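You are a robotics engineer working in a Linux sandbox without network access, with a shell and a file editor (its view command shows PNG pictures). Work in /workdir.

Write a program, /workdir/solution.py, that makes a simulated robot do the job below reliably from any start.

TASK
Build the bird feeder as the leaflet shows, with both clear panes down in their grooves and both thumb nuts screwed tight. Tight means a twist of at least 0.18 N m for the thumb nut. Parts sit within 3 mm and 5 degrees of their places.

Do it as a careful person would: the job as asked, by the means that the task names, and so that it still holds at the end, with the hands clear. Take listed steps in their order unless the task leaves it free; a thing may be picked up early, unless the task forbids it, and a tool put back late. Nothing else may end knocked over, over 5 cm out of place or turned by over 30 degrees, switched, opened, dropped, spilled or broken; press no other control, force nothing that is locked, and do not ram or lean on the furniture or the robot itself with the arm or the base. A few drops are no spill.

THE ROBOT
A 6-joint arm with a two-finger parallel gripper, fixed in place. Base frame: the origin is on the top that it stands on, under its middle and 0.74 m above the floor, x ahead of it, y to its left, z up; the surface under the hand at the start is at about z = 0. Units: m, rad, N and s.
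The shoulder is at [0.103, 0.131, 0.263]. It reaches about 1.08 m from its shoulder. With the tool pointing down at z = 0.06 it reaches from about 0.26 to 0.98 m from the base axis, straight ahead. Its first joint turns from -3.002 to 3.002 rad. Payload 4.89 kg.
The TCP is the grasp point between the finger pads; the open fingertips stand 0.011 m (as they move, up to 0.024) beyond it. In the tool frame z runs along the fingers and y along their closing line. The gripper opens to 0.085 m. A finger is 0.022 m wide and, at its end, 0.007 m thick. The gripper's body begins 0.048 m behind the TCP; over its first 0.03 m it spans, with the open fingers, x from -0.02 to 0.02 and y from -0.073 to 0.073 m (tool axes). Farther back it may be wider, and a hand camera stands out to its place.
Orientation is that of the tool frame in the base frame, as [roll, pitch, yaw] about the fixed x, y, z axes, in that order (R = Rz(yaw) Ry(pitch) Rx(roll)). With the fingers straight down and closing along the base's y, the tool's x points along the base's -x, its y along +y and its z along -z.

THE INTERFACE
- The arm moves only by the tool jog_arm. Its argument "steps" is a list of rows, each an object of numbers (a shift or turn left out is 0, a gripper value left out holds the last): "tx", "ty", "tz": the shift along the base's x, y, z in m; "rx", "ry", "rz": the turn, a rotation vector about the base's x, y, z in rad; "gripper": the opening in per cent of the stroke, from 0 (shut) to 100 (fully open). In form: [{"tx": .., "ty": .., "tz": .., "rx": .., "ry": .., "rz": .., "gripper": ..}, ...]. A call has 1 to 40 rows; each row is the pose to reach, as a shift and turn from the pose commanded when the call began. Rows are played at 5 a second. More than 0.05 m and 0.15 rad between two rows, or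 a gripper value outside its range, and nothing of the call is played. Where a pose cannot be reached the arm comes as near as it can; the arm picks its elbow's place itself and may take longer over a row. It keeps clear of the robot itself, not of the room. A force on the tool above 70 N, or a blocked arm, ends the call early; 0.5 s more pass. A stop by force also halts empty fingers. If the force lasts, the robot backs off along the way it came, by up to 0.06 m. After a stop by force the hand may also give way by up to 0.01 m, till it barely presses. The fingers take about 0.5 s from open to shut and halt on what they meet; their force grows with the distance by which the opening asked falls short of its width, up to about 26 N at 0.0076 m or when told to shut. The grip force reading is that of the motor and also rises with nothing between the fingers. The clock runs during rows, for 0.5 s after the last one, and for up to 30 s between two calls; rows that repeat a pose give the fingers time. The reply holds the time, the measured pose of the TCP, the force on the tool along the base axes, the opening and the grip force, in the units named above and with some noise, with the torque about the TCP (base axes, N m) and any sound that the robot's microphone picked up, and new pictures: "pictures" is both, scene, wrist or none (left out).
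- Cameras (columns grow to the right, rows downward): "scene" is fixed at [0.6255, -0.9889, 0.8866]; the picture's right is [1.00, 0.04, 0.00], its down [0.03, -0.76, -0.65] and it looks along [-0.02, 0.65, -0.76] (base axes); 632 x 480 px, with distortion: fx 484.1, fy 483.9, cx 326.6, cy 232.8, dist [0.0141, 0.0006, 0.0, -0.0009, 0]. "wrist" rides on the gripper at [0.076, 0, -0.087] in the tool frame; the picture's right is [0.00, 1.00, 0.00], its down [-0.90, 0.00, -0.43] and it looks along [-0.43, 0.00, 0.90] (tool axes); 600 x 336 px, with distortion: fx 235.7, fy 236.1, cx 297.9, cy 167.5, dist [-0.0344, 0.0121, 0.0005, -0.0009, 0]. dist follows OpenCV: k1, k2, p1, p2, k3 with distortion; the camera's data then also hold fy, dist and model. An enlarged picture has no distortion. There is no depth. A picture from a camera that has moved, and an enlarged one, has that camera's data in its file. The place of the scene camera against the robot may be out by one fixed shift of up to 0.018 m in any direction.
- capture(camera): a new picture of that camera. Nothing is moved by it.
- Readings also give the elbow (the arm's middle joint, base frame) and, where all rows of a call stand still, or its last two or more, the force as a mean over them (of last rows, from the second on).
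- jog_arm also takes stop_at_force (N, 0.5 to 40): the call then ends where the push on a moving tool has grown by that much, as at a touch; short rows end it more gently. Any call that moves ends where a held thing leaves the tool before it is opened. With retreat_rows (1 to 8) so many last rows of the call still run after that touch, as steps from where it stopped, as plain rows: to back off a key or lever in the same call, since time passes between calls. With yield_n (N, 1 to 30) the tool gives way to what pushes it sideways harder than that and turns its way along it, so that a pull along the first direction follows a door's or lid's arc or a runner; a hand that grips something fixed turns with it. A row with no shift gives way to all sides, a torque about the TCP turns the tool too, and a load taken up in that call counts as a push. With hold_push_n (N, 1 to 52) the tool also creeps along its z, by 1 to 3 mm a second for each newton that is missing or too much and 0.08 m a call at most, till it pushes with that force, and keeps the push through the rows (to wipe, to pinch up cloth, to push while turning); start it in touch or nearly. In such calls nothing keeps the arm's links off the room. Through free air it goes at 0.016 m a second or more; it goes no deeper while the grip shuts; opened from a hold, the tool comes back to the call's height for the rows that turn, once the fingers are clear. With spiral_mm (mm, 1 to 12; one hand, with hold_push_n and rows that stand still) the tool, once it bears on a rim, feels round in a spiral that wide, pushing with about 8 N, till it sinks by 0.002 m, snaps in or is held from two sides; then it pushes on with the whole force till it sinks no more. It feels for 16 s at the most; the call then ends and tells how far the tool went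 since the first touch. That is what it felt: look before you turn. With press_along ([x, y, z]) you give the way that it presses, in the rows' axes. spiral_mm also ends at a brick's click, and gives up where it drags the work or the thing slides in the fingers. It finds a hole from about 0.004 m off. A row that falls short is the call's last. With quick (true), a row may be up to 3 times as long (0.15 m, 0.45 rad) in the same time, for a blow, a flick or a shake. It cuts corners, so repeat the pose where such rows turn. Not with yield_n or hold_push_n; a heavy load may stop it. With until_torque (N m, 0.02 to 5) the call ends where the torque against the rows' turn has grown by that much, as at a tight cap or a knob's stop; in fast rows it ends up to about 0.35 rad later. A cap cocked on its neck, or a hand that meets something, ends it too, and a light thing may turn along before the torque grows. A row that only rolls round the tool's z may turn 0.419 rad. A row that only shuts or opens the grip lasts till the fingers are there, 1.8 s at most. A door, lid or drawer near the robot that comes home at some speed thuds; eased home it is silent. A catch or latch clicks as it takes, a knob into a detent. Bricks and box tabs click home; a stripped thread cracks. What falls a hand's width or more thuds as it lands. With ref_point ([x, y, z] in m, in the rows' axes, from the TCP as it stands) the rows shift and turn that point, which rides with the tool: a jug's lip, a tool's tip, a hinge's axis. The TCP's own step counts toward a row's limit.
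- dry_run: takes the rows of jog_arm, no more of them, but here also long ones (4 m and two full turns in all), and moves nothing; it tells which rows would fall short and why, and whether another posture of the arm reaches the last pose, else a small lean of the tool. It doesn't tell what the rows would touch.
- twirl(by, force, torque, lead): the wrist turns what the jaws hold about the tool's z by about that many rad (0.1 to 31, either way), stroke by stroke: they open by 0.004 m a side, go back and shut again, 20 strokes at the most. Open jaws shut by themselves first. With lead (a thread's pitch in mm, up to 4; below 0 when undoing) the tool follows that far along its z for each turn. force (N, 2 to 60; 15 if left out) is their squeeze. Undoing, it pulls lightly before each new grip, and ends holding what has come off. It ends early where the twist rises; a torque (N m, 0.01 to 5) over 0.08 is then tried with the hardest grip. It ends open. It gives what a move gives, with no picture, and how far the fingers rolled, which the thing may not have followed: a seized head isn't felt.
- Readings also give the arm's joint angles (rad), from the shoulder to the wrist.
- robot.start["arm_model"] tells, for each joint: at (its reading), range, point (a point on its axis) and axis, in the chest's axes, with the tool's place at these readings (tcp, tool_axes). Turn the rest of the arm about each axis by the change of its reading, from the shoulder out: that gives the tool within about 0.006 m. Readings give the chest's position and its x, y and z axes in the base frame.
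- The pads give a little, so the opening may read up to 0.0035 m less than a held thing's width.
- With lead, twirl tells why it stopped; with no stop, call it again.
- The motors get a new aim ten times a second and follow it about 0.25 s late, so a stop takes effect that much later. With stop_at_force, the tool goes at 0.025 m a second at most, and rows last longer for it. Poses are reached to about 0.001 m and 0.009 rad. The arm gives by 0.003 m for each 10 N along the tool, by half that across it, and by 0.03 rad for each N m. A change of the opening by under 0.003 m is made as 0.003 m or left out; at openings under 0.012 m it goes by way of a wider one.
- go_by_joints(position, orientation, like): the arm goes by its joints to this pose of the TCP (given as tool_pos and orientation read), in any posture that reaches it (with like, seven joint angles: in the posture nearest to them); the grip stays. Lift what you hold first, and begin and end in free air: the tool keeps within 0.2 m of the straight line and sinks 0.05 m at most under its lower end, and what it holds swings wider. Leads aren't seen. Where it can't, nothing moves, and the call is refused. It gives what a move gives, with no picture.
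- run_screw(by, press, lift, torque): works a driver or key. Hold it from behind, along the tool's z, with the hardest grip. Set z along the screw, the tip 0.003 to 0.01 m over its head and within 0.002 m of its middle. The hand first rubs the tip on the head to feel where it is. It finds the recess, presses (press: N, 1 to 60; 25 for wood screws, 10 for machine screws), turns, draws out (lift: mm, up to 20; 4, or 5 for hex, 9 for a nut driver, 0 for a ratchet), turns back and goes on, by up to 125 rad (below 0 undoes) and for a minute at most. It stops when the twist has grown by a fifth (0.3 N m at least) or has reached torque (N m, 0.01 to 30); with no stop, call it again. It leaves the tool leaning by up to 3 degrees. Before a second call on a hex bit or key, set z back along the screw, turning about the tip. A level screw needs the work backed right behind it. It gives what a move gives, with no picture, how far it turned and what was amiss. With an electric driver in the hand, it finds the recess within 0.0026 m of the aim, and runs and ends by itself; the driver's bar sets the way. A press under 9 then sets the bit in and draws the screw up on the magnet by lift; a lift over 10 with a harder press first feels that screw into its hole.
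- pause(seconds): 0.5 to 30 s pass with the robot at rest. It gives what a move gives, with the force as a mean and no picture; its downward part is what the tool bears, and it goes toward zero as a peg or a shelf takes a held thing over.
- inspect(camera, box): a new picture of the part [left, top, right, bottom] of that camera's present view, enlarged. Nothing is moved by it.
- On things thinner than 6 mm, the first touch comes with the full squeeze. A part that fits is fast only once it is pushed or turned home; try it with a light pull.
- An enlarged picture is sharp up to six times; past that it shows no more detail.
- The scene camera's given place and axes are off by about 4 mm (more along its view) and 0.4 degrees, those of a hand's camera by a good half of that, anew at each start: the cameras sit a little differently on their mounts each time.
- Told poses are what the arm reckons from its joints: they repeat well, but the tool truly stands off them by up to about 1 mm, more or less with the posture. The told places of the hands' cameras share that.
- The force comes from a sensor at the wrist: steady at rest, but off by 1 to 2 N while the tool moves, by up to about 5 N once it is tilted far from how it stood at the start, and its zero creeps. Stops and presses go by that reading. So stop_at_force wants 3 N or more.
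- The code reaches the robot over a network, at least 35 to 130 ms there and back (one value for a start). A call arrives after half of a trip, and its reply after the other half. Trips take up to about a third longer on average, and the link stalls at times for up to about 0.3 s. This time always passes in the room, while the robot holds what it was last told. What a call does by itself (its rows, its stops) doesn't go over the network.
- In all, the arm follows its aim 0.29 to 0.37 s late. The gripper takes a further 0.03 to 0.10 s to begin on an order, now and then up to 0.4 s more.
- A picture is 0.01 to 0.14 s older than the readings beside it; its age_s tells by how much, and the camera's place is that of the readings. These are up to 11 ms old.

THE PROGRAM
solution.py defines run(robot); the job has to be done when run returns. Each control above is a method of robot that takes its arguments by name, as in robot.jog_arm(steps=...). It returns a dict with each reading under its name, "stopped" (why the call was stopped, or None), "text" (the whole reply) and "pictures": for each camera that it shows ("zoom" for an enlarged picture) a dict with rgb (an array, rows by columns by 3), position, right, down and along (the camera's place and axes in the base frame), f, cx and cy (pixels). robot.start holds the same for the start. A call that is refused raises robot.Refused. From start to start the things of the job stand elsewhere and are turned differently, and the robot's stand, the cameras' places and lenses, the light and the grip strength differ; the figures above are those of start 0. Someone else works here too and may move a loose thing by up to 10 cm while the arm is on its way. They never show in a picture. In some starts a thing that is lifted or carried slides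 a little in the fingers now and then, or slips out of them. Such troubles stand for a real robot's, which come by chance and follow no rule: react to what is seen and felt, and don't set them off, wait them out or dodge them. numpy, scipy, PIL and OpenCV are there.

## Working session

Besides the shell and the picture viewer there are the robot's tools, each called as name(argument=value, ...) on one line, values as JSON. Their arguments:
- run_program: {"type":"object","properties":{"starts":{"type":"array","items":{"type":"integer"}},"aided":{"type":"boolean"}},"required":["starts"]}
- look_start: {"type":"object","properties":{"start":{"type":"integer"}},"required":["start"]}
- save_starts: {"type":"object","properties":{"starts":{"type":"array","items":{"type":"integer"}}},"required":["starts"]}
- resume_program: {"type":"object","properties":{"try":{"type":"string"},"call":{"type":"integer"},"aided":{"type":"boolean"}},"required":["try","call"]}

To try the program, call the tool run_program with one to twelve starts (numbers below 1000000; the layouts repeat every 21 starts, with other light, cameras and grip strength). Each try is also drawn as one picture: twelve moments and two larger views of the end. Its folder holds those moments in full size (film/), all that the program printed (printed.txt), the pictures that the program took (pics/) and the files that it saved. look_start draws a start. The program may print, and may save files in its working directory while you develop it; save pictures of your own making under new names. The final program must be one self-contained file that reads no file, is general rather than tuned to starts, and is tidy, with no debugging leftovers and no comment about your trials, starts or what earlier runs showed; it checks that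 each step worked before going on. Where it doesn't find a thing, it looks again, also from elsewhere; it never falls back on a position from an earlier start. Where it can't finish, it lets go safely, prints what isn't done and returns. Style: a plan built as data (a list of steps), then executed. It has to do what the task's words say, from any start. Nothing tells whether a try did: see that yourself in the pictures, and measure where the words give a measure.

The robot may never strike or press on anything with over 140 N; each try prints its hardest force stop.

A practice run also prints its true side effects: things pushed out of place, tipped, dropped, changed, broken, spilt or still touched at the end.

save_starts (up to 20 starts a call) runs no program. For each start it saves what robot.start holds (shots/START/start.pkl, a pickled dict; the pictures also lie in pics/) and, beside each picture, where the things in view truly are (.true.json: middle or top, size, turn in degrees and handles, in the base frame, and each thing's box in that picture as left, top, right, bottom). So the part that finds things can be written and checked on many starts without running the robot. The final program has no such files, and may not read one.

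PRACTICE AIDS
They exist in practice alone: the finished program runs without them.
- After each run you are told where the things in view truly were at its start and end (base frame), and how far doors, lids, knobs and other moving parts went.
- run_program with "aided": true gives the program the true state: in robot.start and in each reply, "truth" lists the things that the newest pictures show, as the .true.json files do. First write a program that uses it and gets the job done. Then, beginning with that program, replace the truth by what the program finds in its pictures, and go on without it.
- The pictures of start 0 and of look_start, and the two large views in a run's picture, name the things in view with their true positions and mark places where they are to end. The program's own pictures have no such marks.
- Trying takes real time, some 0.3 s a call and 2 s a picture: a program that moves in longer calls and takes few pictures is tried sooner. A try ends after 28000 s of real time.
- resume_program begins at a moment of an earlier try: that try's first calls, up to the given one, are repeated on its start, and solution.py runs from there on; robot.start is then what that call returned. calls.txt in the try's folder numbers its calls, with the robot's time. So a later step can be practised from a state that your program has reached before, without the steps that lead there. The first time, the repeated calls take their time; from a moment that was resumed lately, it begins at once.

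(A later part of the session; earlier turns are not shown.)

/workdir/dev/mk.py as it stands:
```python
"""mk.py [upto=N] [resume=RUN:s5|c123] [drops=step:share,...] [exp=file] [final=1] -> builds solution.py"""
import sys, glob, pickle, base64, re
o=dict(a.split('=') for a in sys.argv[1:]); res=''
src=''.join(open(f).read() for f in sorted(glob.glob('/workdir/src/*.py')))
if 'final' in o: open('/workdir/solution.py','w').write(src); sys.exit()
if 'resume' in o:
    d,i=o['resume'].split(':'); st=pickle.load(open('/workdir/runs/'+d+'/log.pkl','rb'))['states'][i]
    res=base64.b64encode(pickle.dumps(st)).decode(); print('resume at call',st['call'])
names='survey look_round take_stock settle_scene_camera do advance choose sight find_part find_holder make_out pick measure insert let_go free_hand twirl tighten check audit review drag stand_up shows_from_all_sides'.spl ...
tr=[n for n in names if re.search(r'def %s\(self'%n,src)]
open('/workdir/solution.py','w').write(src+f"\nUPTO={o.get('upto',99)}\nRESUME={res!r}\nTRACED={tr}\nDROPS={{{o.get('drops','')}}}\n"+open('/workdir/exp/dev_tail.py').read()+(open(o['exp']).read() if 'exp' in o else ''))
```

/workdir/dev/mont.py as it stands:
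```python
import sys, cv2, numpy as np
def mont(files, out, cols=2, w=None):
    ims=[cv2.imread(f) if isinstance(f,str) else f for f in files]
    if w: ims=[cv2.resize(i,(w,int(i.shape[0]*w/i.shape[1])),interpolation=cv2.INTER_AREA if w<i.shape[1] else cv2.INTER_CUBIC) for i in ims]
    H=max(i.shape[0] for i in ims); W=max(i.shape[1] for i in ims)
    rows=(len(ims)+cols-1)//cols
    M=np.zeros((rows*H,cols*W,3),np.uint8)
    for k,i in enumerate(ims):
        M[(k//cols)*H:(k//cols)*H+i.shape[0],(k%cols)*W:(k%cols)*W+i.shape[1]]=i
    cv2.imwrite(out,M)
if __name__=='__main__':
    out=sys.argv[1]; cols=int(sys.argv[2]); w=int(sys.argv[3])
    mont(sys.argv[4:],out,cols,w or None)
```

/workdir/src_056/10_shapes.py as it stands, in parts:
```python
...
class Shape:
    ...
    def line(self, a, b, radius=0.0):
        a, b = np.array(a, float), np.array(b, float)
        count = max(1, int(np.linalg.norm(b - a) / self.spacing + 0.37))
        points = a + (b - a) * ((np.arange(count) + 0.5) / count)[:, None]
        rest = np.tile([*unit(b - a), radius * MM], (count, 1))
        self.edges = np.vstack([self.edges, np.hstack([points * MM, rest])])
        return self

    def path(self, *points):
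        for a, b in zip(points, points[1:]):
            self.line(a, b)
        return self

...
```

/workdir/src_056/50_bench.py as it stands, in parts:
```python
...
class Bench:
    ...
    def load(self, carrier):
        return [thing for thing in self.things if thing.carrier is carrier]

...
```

View /workdir/dev/o.png

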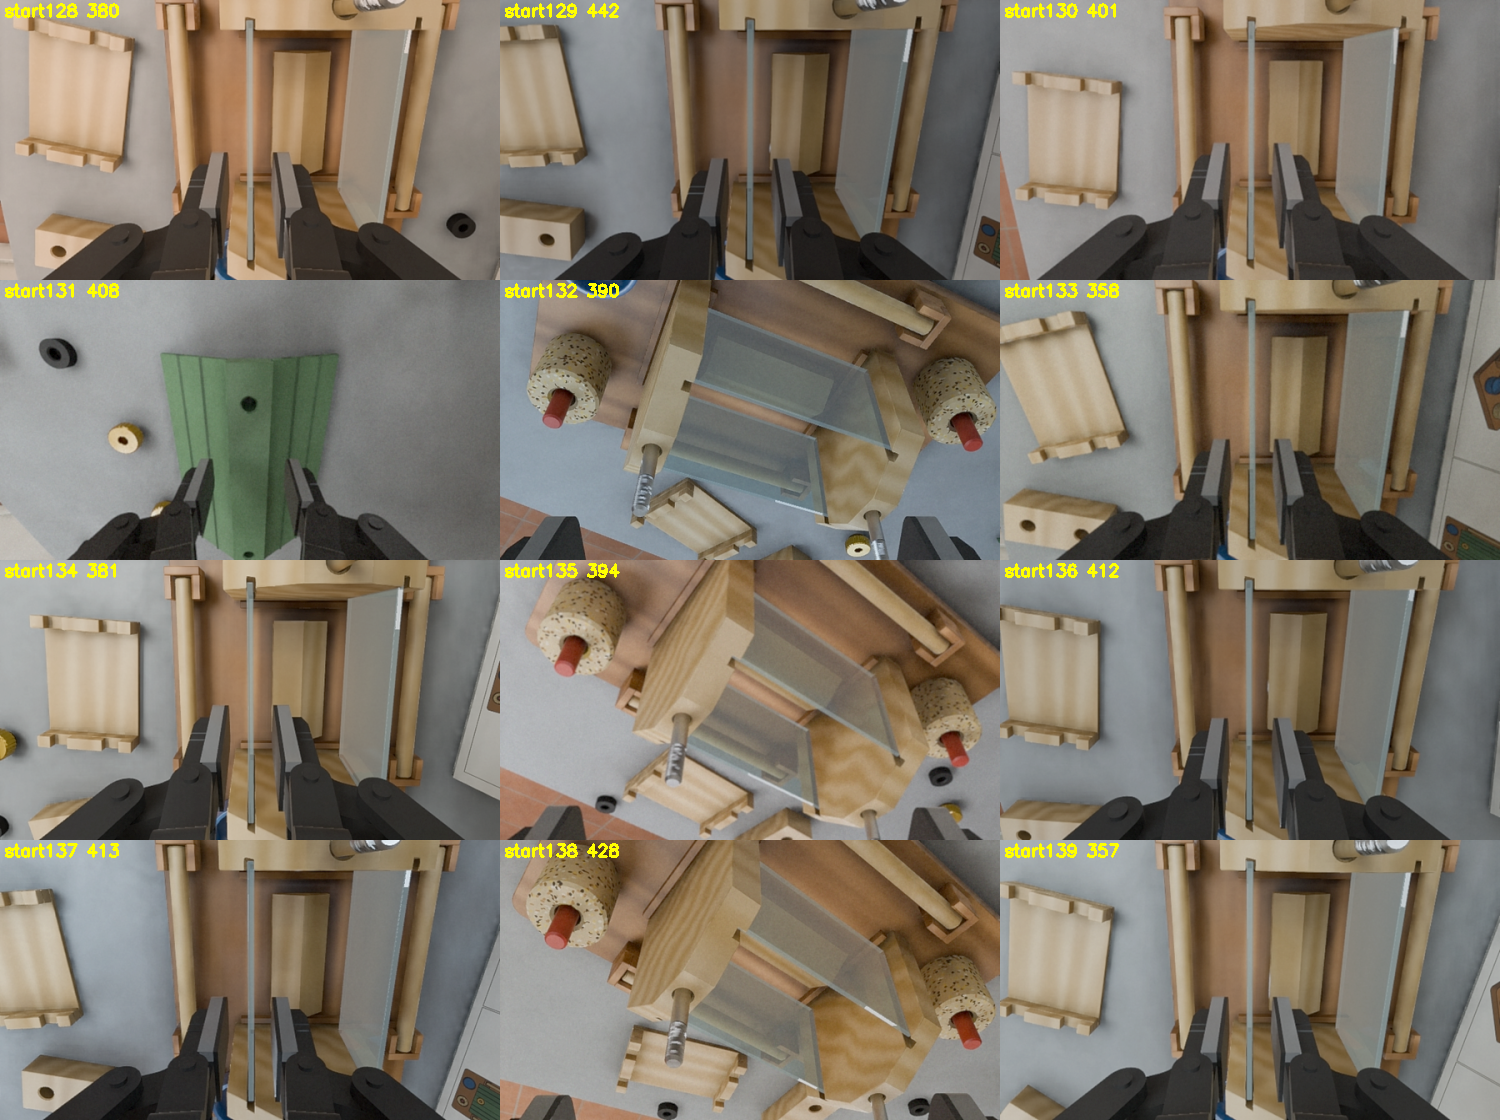

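View /workdir/dev/o2.png

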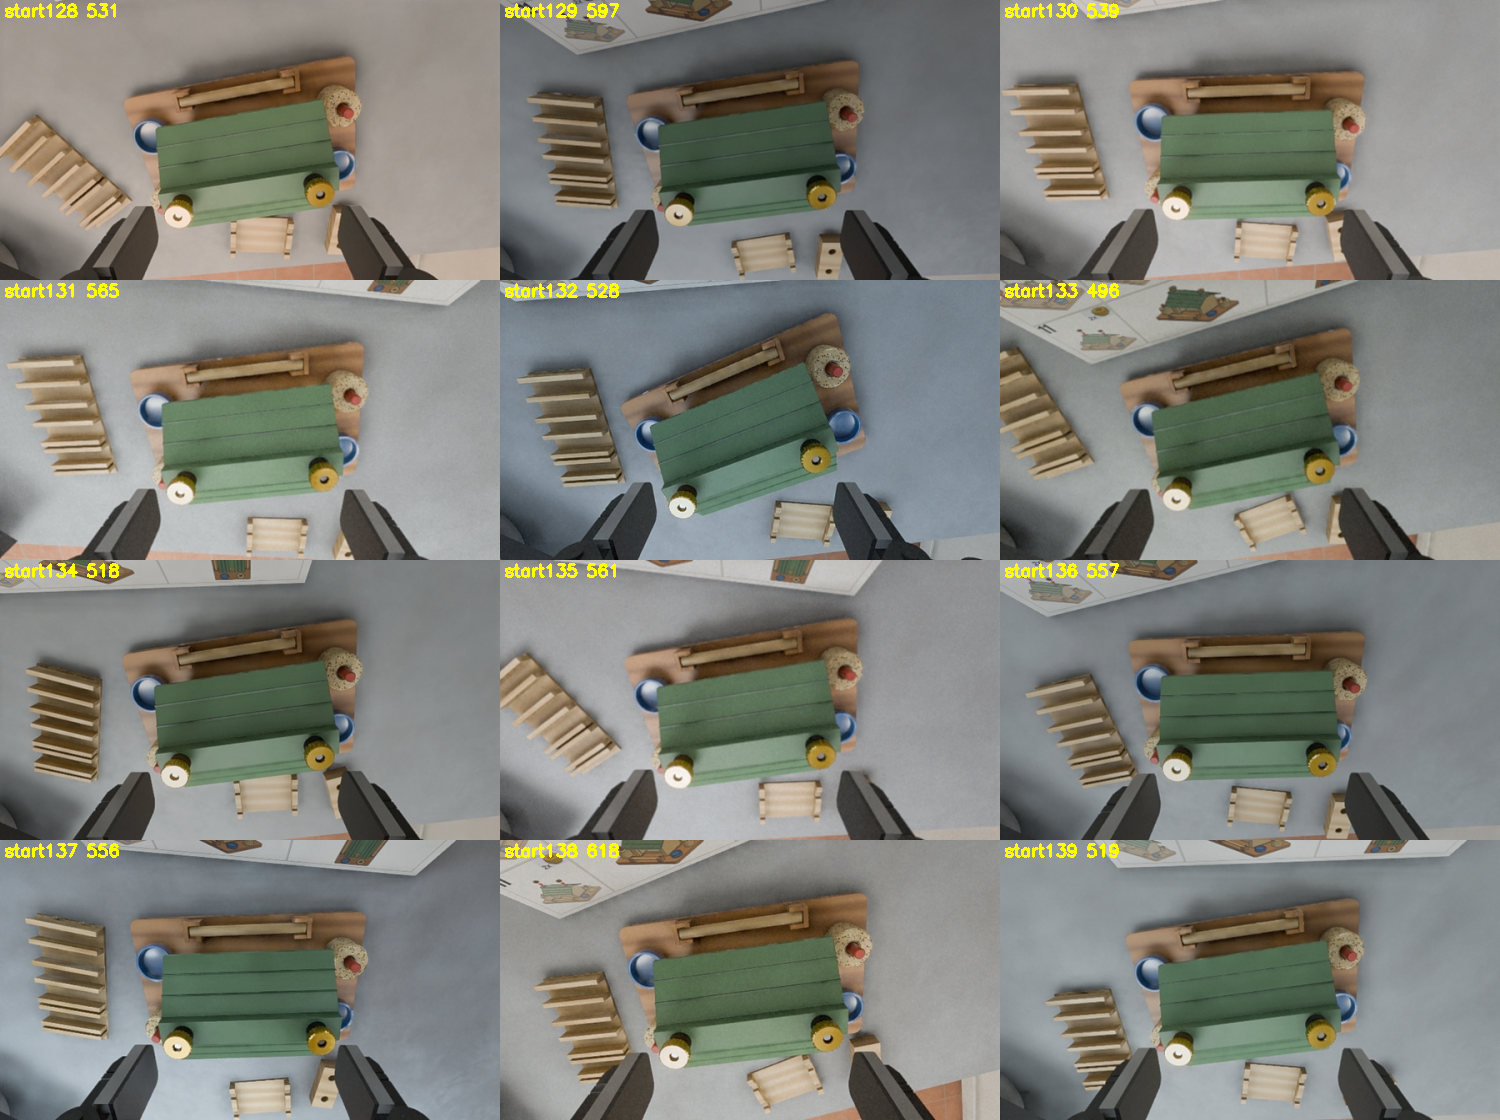

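View /workdir/runs/056_start135/film.png

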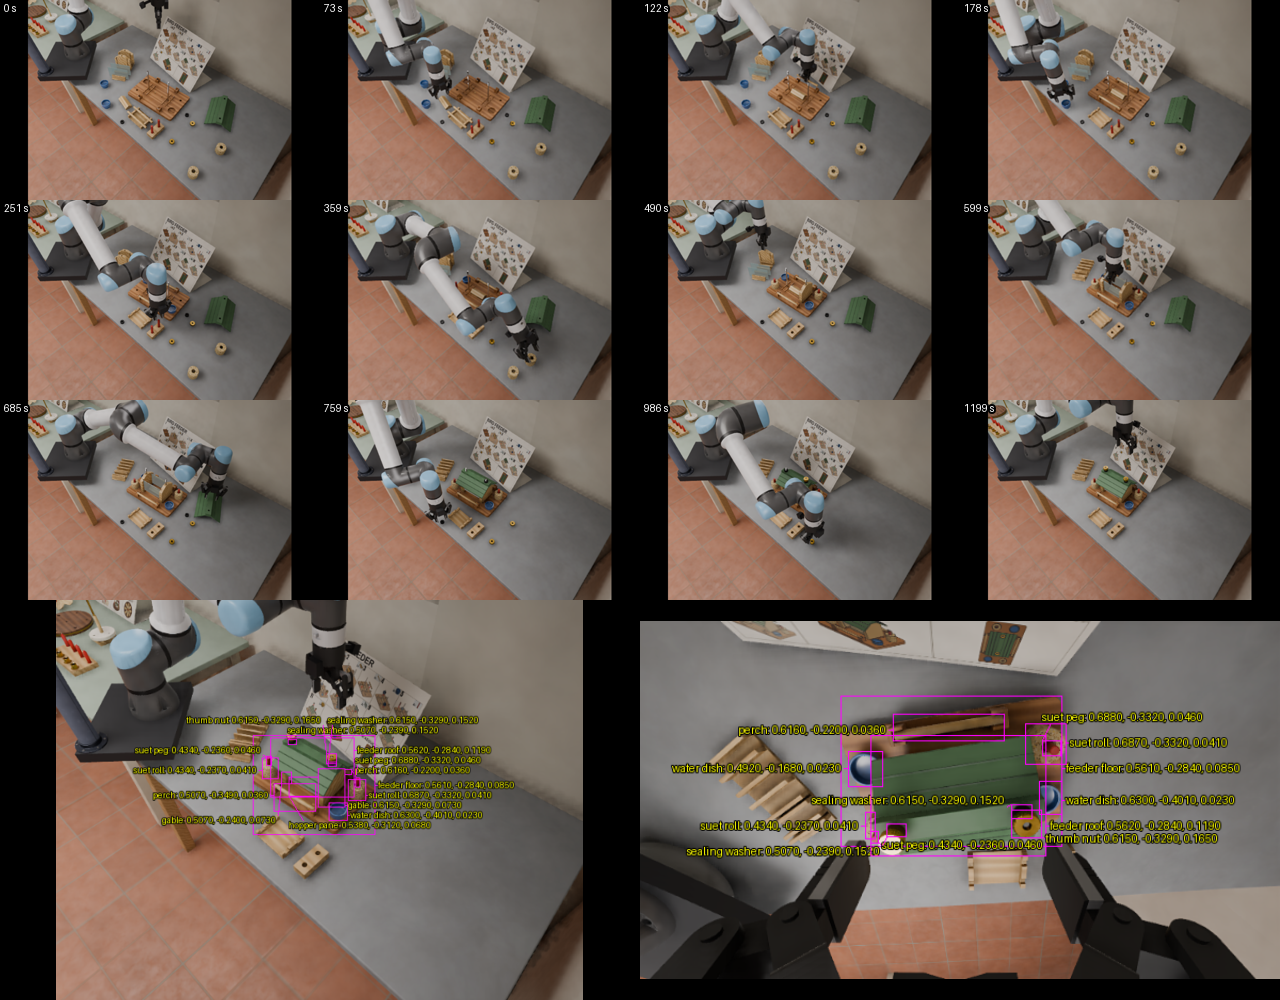

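```bash
cd /workdir && ls runs/056_start135/film | head -30; ls runs/056_start135/pics | grep scene | tr '\n' ' '; echo; ls runs/056_start131/pics | grep png | awk -F_ '$1>=385 && $1<=409' | tr '\n' ' '; python3 - <<'EOF'
import glob,cv2,numpy as np,os
fs=sorted(glob.glob('/workdir/runs/056_start135/film/*.png'))
fs=[f for f in fs if 'wrist' not in f][:12]
ims=[]
for f in fs:
    im=cv2.imread(f); h,w=im.shape[:2]
    c=im[int(h*.3):int(h*.7),int(w*.3):int(w*.7)]; c=cv2.resize(c,(480,365),interpolation=cv2.INTER_CUBIC)
    for x in range(0,480,60): cv2.line(c,(x,0),(x,365),(255,255,0),1)
    for y in range(0,365,60): cv2.line(c,(0,y),(480,y),(255,255,0),1)
    cv2.putText(c,os.path.basename(f),(4,16),0,.55,(0,255,255),2); ims.append(c)
ims+=[ims[0]*0]*(-len(ims)%4)
cv2.imwrite('/workdir/dev/o.png',np.vstack([np.hstack(ims[i:i+4]) for i in range(0,len(ims),4)]))
EOF
python3 dev/mont.py dev/o2.png 4 420 $(ls runs/056_start131/pics/*zoom.png | awk -F/ '{split($NF,a,"_"); if (a[1]>=385 && a[1]<=407) print}' | tail -8)
```

```text
00_0s.png
01_73s.png
02_122s.png
03_178s.png
04_251s.png
05_359s.png
06_490s.png
07_599s.png
08_685s.png
09_759s.png
10_986s.png
11_1199s.png
000_scene.json 000_scene.png 002_scene.json 002_scene.png 031_scene.json 031_scene.png 041_scene.json 041_scene.png 068_scene.json 068_scene.png 094_scene.json 094_scene.png 120_scene.json 120_scene.png 146_scene.json 146_scene.png 170_scene.json 170_scene.png 194_scene.json 194_scene.png 232_scene.json 232_scene.png 240_scene.json 240_scene.png 265_scene.json 265_scene.png 289_scene.json 289_scene.png 314_scene.json 314_scene.png 339_scene.json 339_scene.png 363_scene.json 363_scene.png 401_scene.json 401_scene.png 427_scene.json 427_scene.png 434_scene.json 434_scene.png 459_scene.json 459_scene.png 481_scene.json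 481_scene.png 503_scene.json 503_scene.png 530_scene.json 530_scene.png 
386_wrist.png 387_zoom.png 393_wrist.png 394_zoom.png 395_scene.png 400_wrist.png 401_zoom.png 402_scene.png 407_wrist.png 408_zoom.png 409_scene.png 
```

View /workdir/dev/o.png

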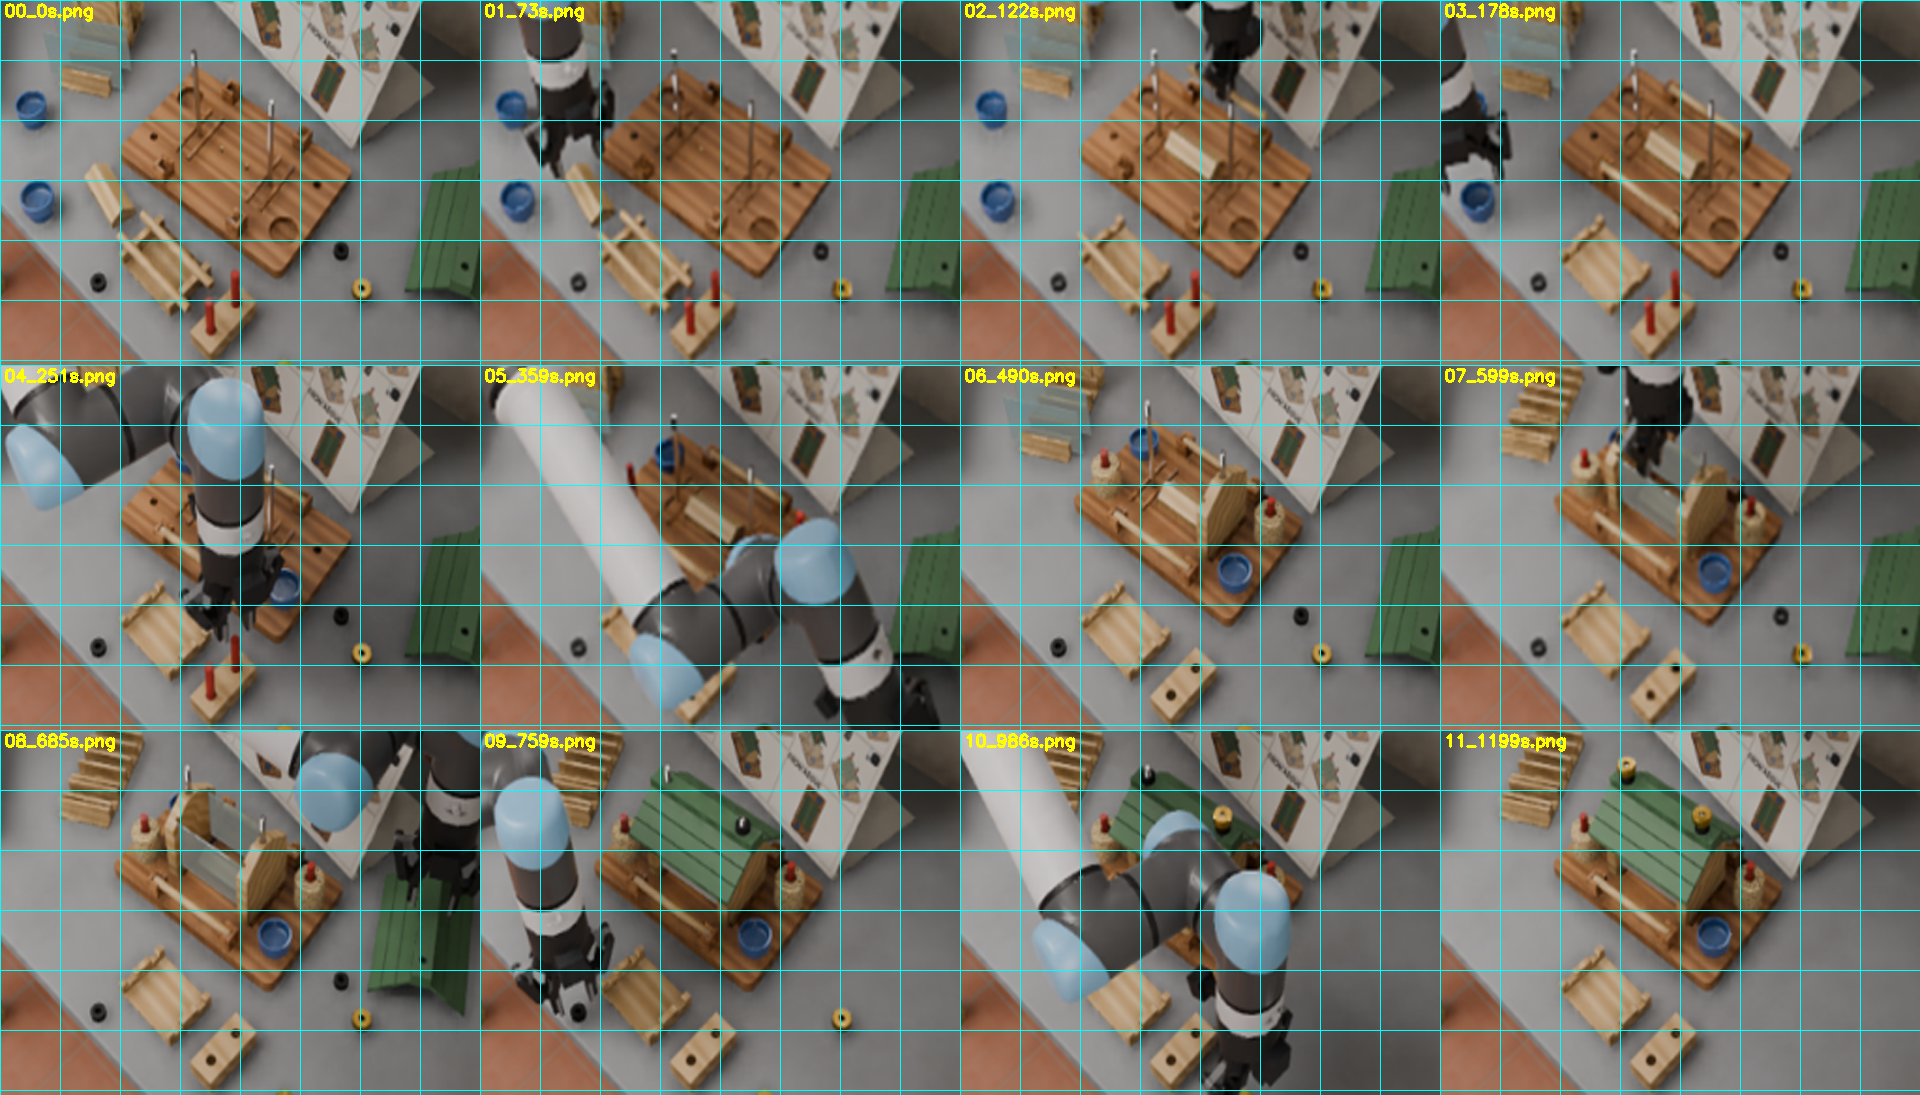

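View /workdir/dev/o2.png

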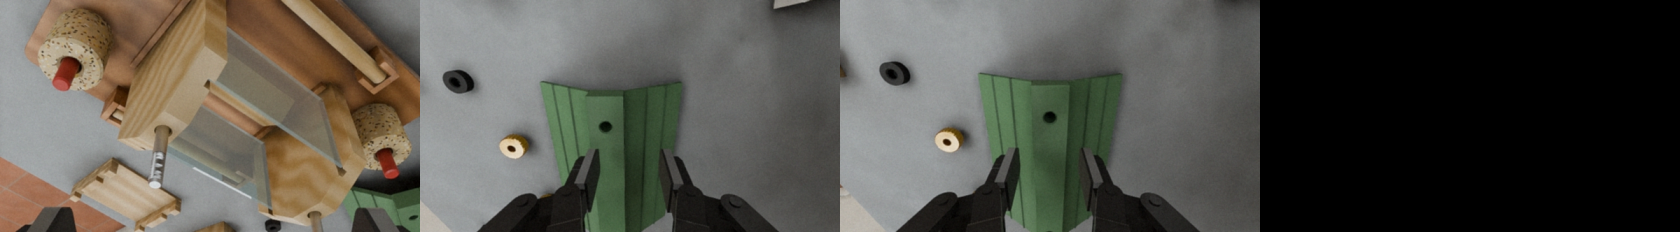

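```bash
cd /workdir && awk '$2>=245 && $2<=360' runs/056_start135/calls.txt | awk '{printf "%s:%s:%s ",$1,$2,$4}'; echo; python3 - <<'EOF'
import glob,cv2,numpy as np,os,json
fs=sorted(glob.glob('/workdir/runs/056_start135/pics/*.png'))
sel=[f for f in fs if 146<=int(os.path.basename(f)[:3])<=240 and ('wrist' in f)]
ims=[]
for f in sel:
    j=json.load(open(f[:-3]+'json')); im=cv2.resize(cv2.imread(f),(400,224),interpolation=cv2.INTER_AREA)
    cv2.putText(im,os.path.basename(f)[:3]+' '+str(np.round(j['position'],3).tolist()),(4,16),0,.5,(0,255,255),2); ims.append(im)
print(len(ims), j.keys())
ims+=[ims[0]*0]*(-len(ims)%4)
cv2.imwrite('/workdir/dev/o.png',np.vstack([np.hstack(ims[i:i+4]) for i in range(0,len(ims),4)]))
EOF
```

```text
144:245.8:jog_arm 145:250.3:jog_arm 146:250.4:capture 147:250.6:inspect 148:250.8:capture 149:252.1:jog_arm 150:255.0:jog_arm 151:256.4:jog_arm 152:256.7:dry_run 153:262.6:jog_arm 154:262.7:capture 155:262.9:inspect 156:263.1:inspect 157:265.1:jog_arm 158:269.5:jog_arm 159:270.8:jog_arm 160:272.5:jog_arm 161:272.7:capture 162:272.8:inspect 163:273.0:inspect 164:273.6:dry_run 165:274.0:dry_run 166:277.0:jog_arm 167:281.6:jog_arm 168:281.7:capture 169:281.8:inspect 170:282.1:capture 171:283.4:jog_arm 172:286.3:jog_arm 173:287.6:jog_arm 174:288.0:dry_run 175:296.1:jog_arm 176:296.2:capture 177:296.4:inspect 178:296.6:inspect 179:298.6:jog_arm 180:302.8:jog_arm 181:304.1:jog_arm 182:305.9:jog_arm 183:306.0:capture 184:306.1:inspect 185:306.3:inspect 186:307.1:dry_run 187:307.7:dry_run 188:312.4:jog_arm 189:318.5:jog_arm 190:318.6:capture 191:318.8:inspect 192:319.4:dry_run 193:322.5:jog_arm 194:322.6:capture 195:322.8:inspect 196:322.9:dry_run 197:327.9:jog_arm 198:328.0:capture 199:328.1:inspect 200:328.4:dry_run 201:333.9:jog_arm 202:337.4:jog_arm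 203:337.6:capture 204:337.8:inspect 205:337.9:capture 206:348.1:dry_run 207:348.5:dry_run 208:353.3:jog_arm 209:359.4:jog_arm 210:359.5:capture 211:359.7:inspect 
13 dict_keys(['position', 'right', 'down', 'along', 'f', 'cx', 'cy', 'fy', 'dist', 'model', 'age_s'])
```

View /workdir/dev/o.png

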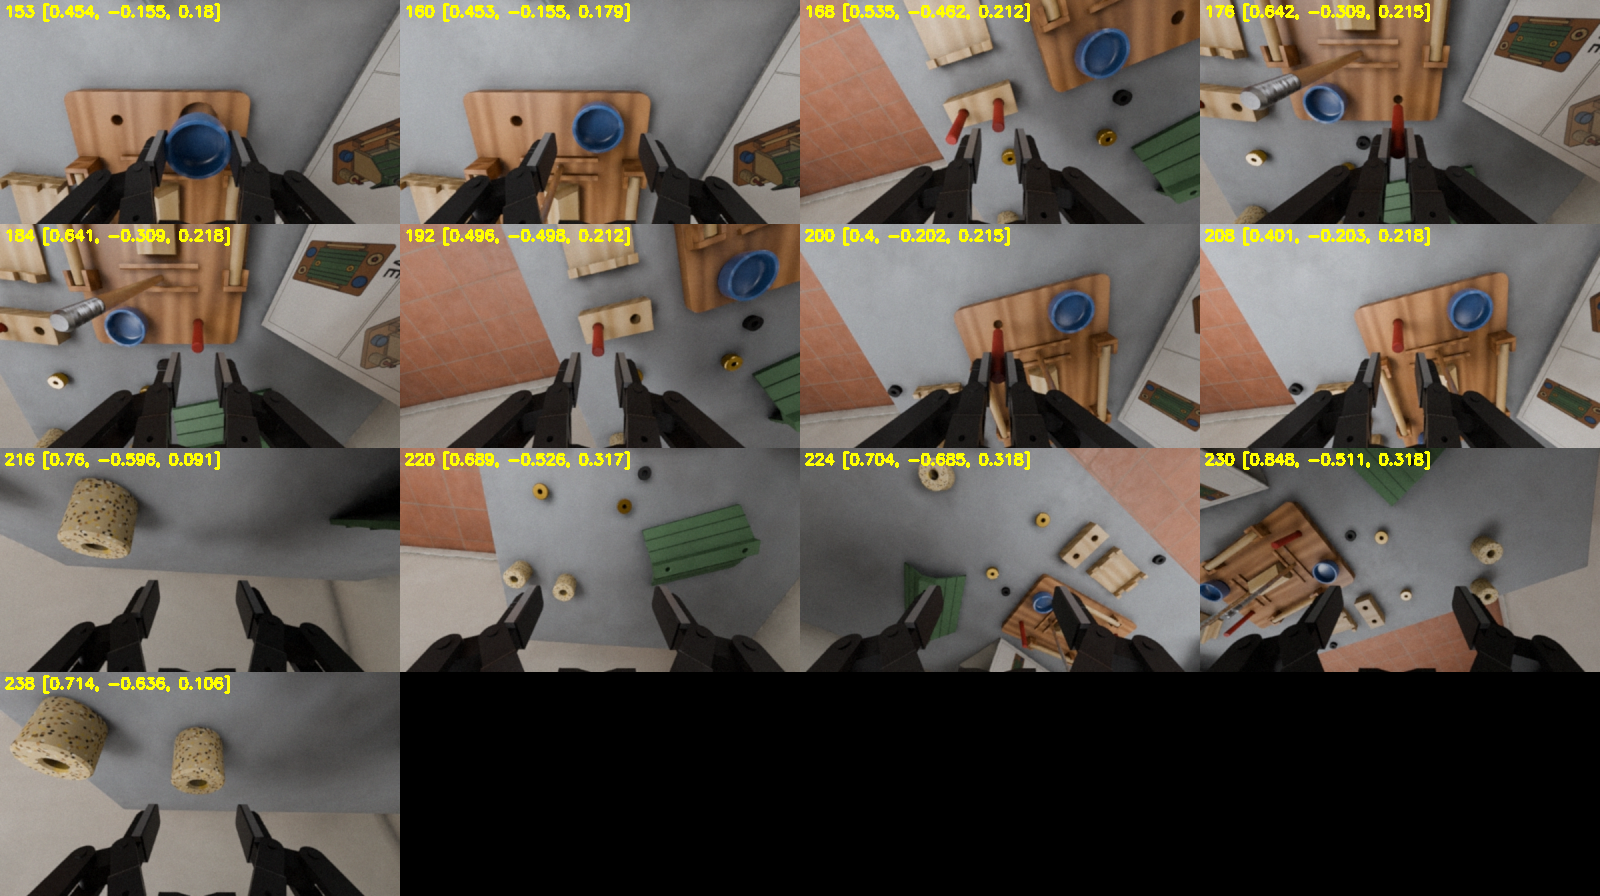

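```bash
cd /workdir && awk '$2>=355 && $2<=495' runs/056_start135/calls.txt | awk '{printf "%s:%s:%s ",$1,$2,substr($4,1,3)}'; echo; python3 - <<'EOF'
import glob,cv2,numpy as np,os,json
fs=sorted(glob.glob('/workdir/runs/056_start135/pics/*.png'))
sel=[f for f in fs if 238<=int(os.path.basename(f)[:3])<=320 and ('wrist' in f or 'scene' in f)]
ims=[]
for f in sel:
    j=json.load(open(f[:-3]+'json')); im=cv2.imread(f)
    if 'scene' in f:
        h,w=im.shape[:2]; im=im[int(h*.33):int(h*.63),int(w*.3):int(w*.7)]
    im=cv2.resize(im,(400,224),interpolation=cv2.INTER_AREA)
    if 'scene' in f:
        for x in range(0,400,50): cv2.line(im,(x,0),(x,224),(255,255,0),1)
        for y in range(0,224,50): cv2.line(im,(0,y),(400,y),(255,255,0),1)
    cv2.putText(im,os.path.basename(f)[:3]+' '+str(np.round(j['position'],3).tolist()),(4,16),0,.5,(0,255,255),2); ims.append(im)
ims+=[ims[0]*0]*(-len(ims)%4)
cv2.imwrite('/workdir/dev/o.png',np.vstack([np.hstack(ims[i:i+4]) for i in range(0,len(ims),4)]))
EOF
```

```text
209:359.4:jog 210:359.5:cap 211:359.7:ins 212:360.2:cap 213:361.4:jog 214:364.8:jog 215:366.1:jog 216:366.5:dry 217:374.8:jog 218:376.5:jog 219:376.7:cap 220:376.8:ins 221:377.2:ins 222:381.3:jog 223:387.9:jog 224:389.6:jog 225:391.5:jog 226:391.7:cap 227:391.8:ins 228:392.0:ins 229:392.9:dry 230:393.3:dry 231:397.8:jog 232:403.9:jog 233:404.1:cap 234:404.2:ins 235:404.7:cap 236:405.9:jog 237:409.2:jog 238:411.2:jog 239:411.6:dry 240:419.9:jog 241:424.9:jog 242:425.0:cap 243:425.1:ins 244:425.4:ins 245:428.9:jog 246:435.5:jog 247:436.8:jog 248:438.7:jog 249:438.9:cap 250:439.0:ins 251:439.2:ins 252:440.1:dry 253:440.4:dry 254:443.4:jog 255:446.5:jog 256:446.6:cap 257:446.8:ins 258:447.1:cap 259:448.4:jog 260:451.3:jog 261:452.6:jog 262:453.0:dry 263:461.3:jog 264:463.0:jog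 265:463.2:cap 266:463.3:ins 267:463.6:ins 268:465.6:jog 269:473.9:jog 270:476.3:jog 271:477.6:jog 272:479.4:jog 273:479.5:cap 274:479.6:ins 275:479.9:ins 276:480.8:dry 277:481.1:dry 278:485.9:jog 279:489.0:jog 280:489.1:cap 281:489.3:ins 282:489.6:cap 283:490.8:jog 284:493.8:jog 
```

View /workdir/dev/o.png

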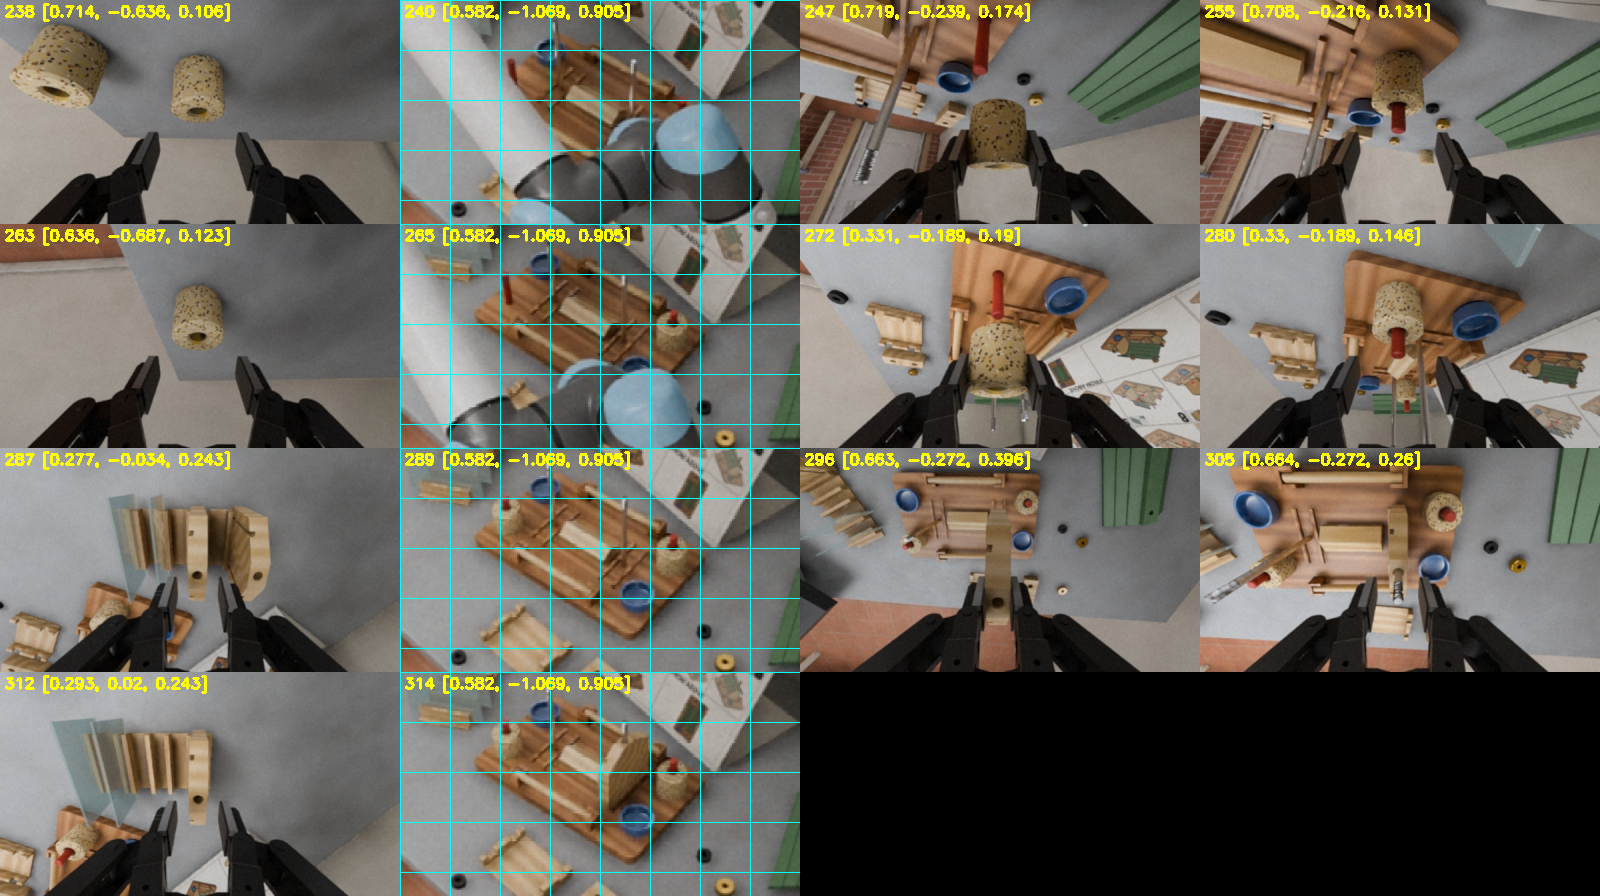

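```bash
cd /workdir && cat > exp/x_probe.py <<'EOF'


def run(robot):
    s = robot.start
    print({k: s.get(k) for k in ("time", "tool_pos", "orientation", "contact_force", "finger_gap", "stopped")})
    r = robot.capture(camera="scene")
    print([(t["name"], t["centre"], t["yaw"]) for t in r["truth"] if any(w in t["name"] for w in ("floor", "roll"))])
    robot.capture(camera="wrist")
EOF
python3 dev/mk.py final=1 && cat exp/x_probe.py >> solution.py
```

```text
(no output)
```

resume_program(try="056_start135", call=217, aided=true)

```text
start 135: the program ran to its end; ended at 375 s after 2 calls; force stops 0; side effects: bt suet1 is still touched; picture: runs/057_start135/film.png
truly, at the start (base frame, m): feeder floor middle [0.573, -0.311, 0.085], turned -39.0 degrees; gable middle [0.35, -0.056, 0.061], turned -106.0 degrees; hopper pane middle [0.325, -0.141, 0.044], turned -16.0 degrees; perch middle [0.453, -0.478, 0.02], turned -46.0 degrees; suet peg middle [0.535, -0.564, 0.045], turned -46.0 degrees; suet roll middle [0.713, -0.772, 0.023], turned -162.0 degrees; water dish middle [0.276, -0.368, 0.017], turned 85.0 degrees; sealing washer middle [0.373, -0.481, 0.005], turned 149.0 degrees; gable middle [0.366, -0.002, 0.061], turned -106.0 degrees; hopper pane middle [0.336, -0.103, 0.044], turned -16.0 degrees; perch middle [0.484, -0.448, 0.02], turned -46.0 degrees; suet peg middle [0.57, -0.53, 0.045], turned -46.0 degrees; suet roll middle [0.86, -0.668, 0.023], turned -106.0 degrees; water dish middle [0.243, -0.209, 0.017], turned 40.0 degrees; sealing washer middle [0.726, -0.452, 0.005], turned -127.0 degrees; seed wedge middle [0.379, -0.352, 0.013], turned -57.0 degrees
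truly, at the end (base frame, m): feeder floor middle [0.562, -0.286, 0.085], turned -40.0 degrees; gable middle [0.35, -0.056, 0.061], turned -106.0 degrees; hopper pane middle [0.325, -0.141, 0.044], turned -16.0 degrees; perch middle [0.508, -0.351, 0.036], turned -40.0 degrees; suet peg middle [0.435, -0.238, 0.046], turned -41.0 degrees; suet roll middle [0.713, -0.772, 0.023], turned -162.0 degrees; water dish middle [0.631, -0.403, 0.023], turned 124.0 degrees; sealing washer middle [0.373, -0.481, 0.005], turned 149.0 degrees; gable middle [0.366, -0.002, 0.061], turned -106.0 degrees; hopper pane middle [0.336, -0.103, 0.044], turned -16.0 degrees; perch middle [0.617, -0.221, 0.036], turned -40.0 degrees; suet peg middle [0.689, -0.333, 0.046], turned -22.0 degrees; suet roll middle [0.734, -0.385, 0.14], turned -156.0 degrees; water dish middle [0.493, -0.169, 0.023], turned 58.0 degrees; sealing washer middle [0.726, -0.452, 0.005], turned -127.0 degrees; seed wedge middle [0.563, -0.285, 0.031], turned -40.0 degrees
{'time': 374.8, 'tool_pos': [0.7341, -0.3789, 0.157], 'orientation': [3.14, 0.656, 1.503], 'contact_force': [0.6, 1.5, 0.3], 'finger_gap': 0.0455, 'stopped': None}
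[('feeder floor', [0.562, -0.286, 0.085], -40.0), ('suet roll', [0.713, -0.772, 0.023], -162.0), ('suet roll', [0.734, -0.385, 0.14], -156.0)]
```

```bash
cd /workdir && cat > exp/x_probe.py <<'EOF'


def run(robot):
    def show(tag, r):
        t = robot.capture(camera="scene")["truth"]
        print(tag, r["time"], r["tool_pos"], [(x["centre"], x["yaw"]) for x in t if "floor" in x["name"]])
    r = robot.pause(seconds=0.5); show("start", r)
    p = np.array(r["tool_pos"])
    r = robot.jog_arm(steps=[{"tz": 0.3 * k / 15} for k in range(1, 16)]); show("up", r)
    d = np.array([0.734, -0.379]) - p[:2]
    r = robot.jog_arm(steps=[{"tx": float(d[0] * k / 20), "ty": float(d[1] * k / 20)} for k in range(1, 21)]); show("over", r)
EOF
python3 dev/mk.py final=1 && cat exp/x_probe.py >> solution.py
```

```text
(no output)
```

resume_program(try="056_start135", call=216, aided=true)

```text
start 135: the program ran to its end; ended at 377 s after 6 calls; force stops 0; side effects: bt suet1 is still touched; picture: runs/058_start135/film.png
truly, at the start (base frame, m): feeder floor middle [0.573, -0.311, 0.085], turned -39.0 degrees; gable middle [0.35, -0.056, 0.061], turned -106.0 degrees; hopper pane middle [0.325, -0.141, 0.044], turned -16.0 degrees; perch middle [0.453, -0.478, 0.02], turned -46.0 degrees; suet peg middle [0.535, -0.564, 0.045], turned -46.0 degrees; suet roll middle [0.713, -0.772, 0.023], turned -162.0 degrees; water dish middle [0.276, -0.368, 0.017], turned 85.0 degrees; sealing washer middle [0.373, -0.481, 0.005], turned 149.0 degrees; gable middle [0.366, -0.002, 0.061], turned -106.0 degrees; hopper pane middle [0.336, -0.103, 0.044], turned -16.0 degrees; perch middle [0.484, -0.448, 0.02], turned -46.0 degrees; suet peg middle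 [0.57, -0.53, 0.045], turned -46.0 degrees; suet roll middle [0.86, -0.668, 0.023], turned -106.0 degrees; water dish middle [0.243, -0.209, 0.017], turned 40.0 degrees; sealing washer middle [0.726, -0.452, 0.005], turned -127.0 degrees; seed wedge middle [0.379, -0.352, 0.013], turned -57.0 degrees
truly, at the end (base frame, m): feeder floor middle [0.573, -0.311, 0.085], turned -39.0 degrees; gable middle [0.35, -0.056, 0.061], turned -106.0 degrees; hopper pane middle [0.325, -0.141, 0.044], turned -16.0 degrees; perch middle [0.519, -0.377, 0.036], turned -39.0 degrees; suet peg middle [0.445, -0.264, 0.046], turned -40.0 degrees; suet roll middle [0.713, -0.772, 0.023], turned -162.0 degrees; water dish middle [0.643, -0.427, 0.023], turned 125.0 degrees; sealing washer middle [0.373, -0.481, 0.005], turned 149.0 degrees; gable middle [0.366, -0.002, 0.061], turned -106.0 degrees; hopper pane middle [0.336, -0.103, 0.044], turned -16.0 degrees; perch middle [0.627, -0.246, 0.036], turned -40.0 degrees; suet peg middle [0.7, -0.357, 0.046], turned -22.0 degrees; suet roll middle [0.74, -0.384, 0.322], turned -106.0 degrees; water dish middle [0.502, -0.195, 0.023], turned 59.0 degrees; sealing washer middle [0.726, -0.452, 0.005], turned -127.0 degrees; seed wedge middle [0.573, -0.31, 0.031], turned -40.0 degrees
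start 367.6 [0.7963, -0.7137, 0.0399] [([0.573, -0.311, 0.085], -39.0)]
up 371.5 [0.7961, -0.7134, 0.3389] [([0.573, -0.311, 0.085], -39.0)]
over 376.4 [0.7341, -0.3793, 0.3391] [([0.573, -0.311, 0.085], -39.0)]
```

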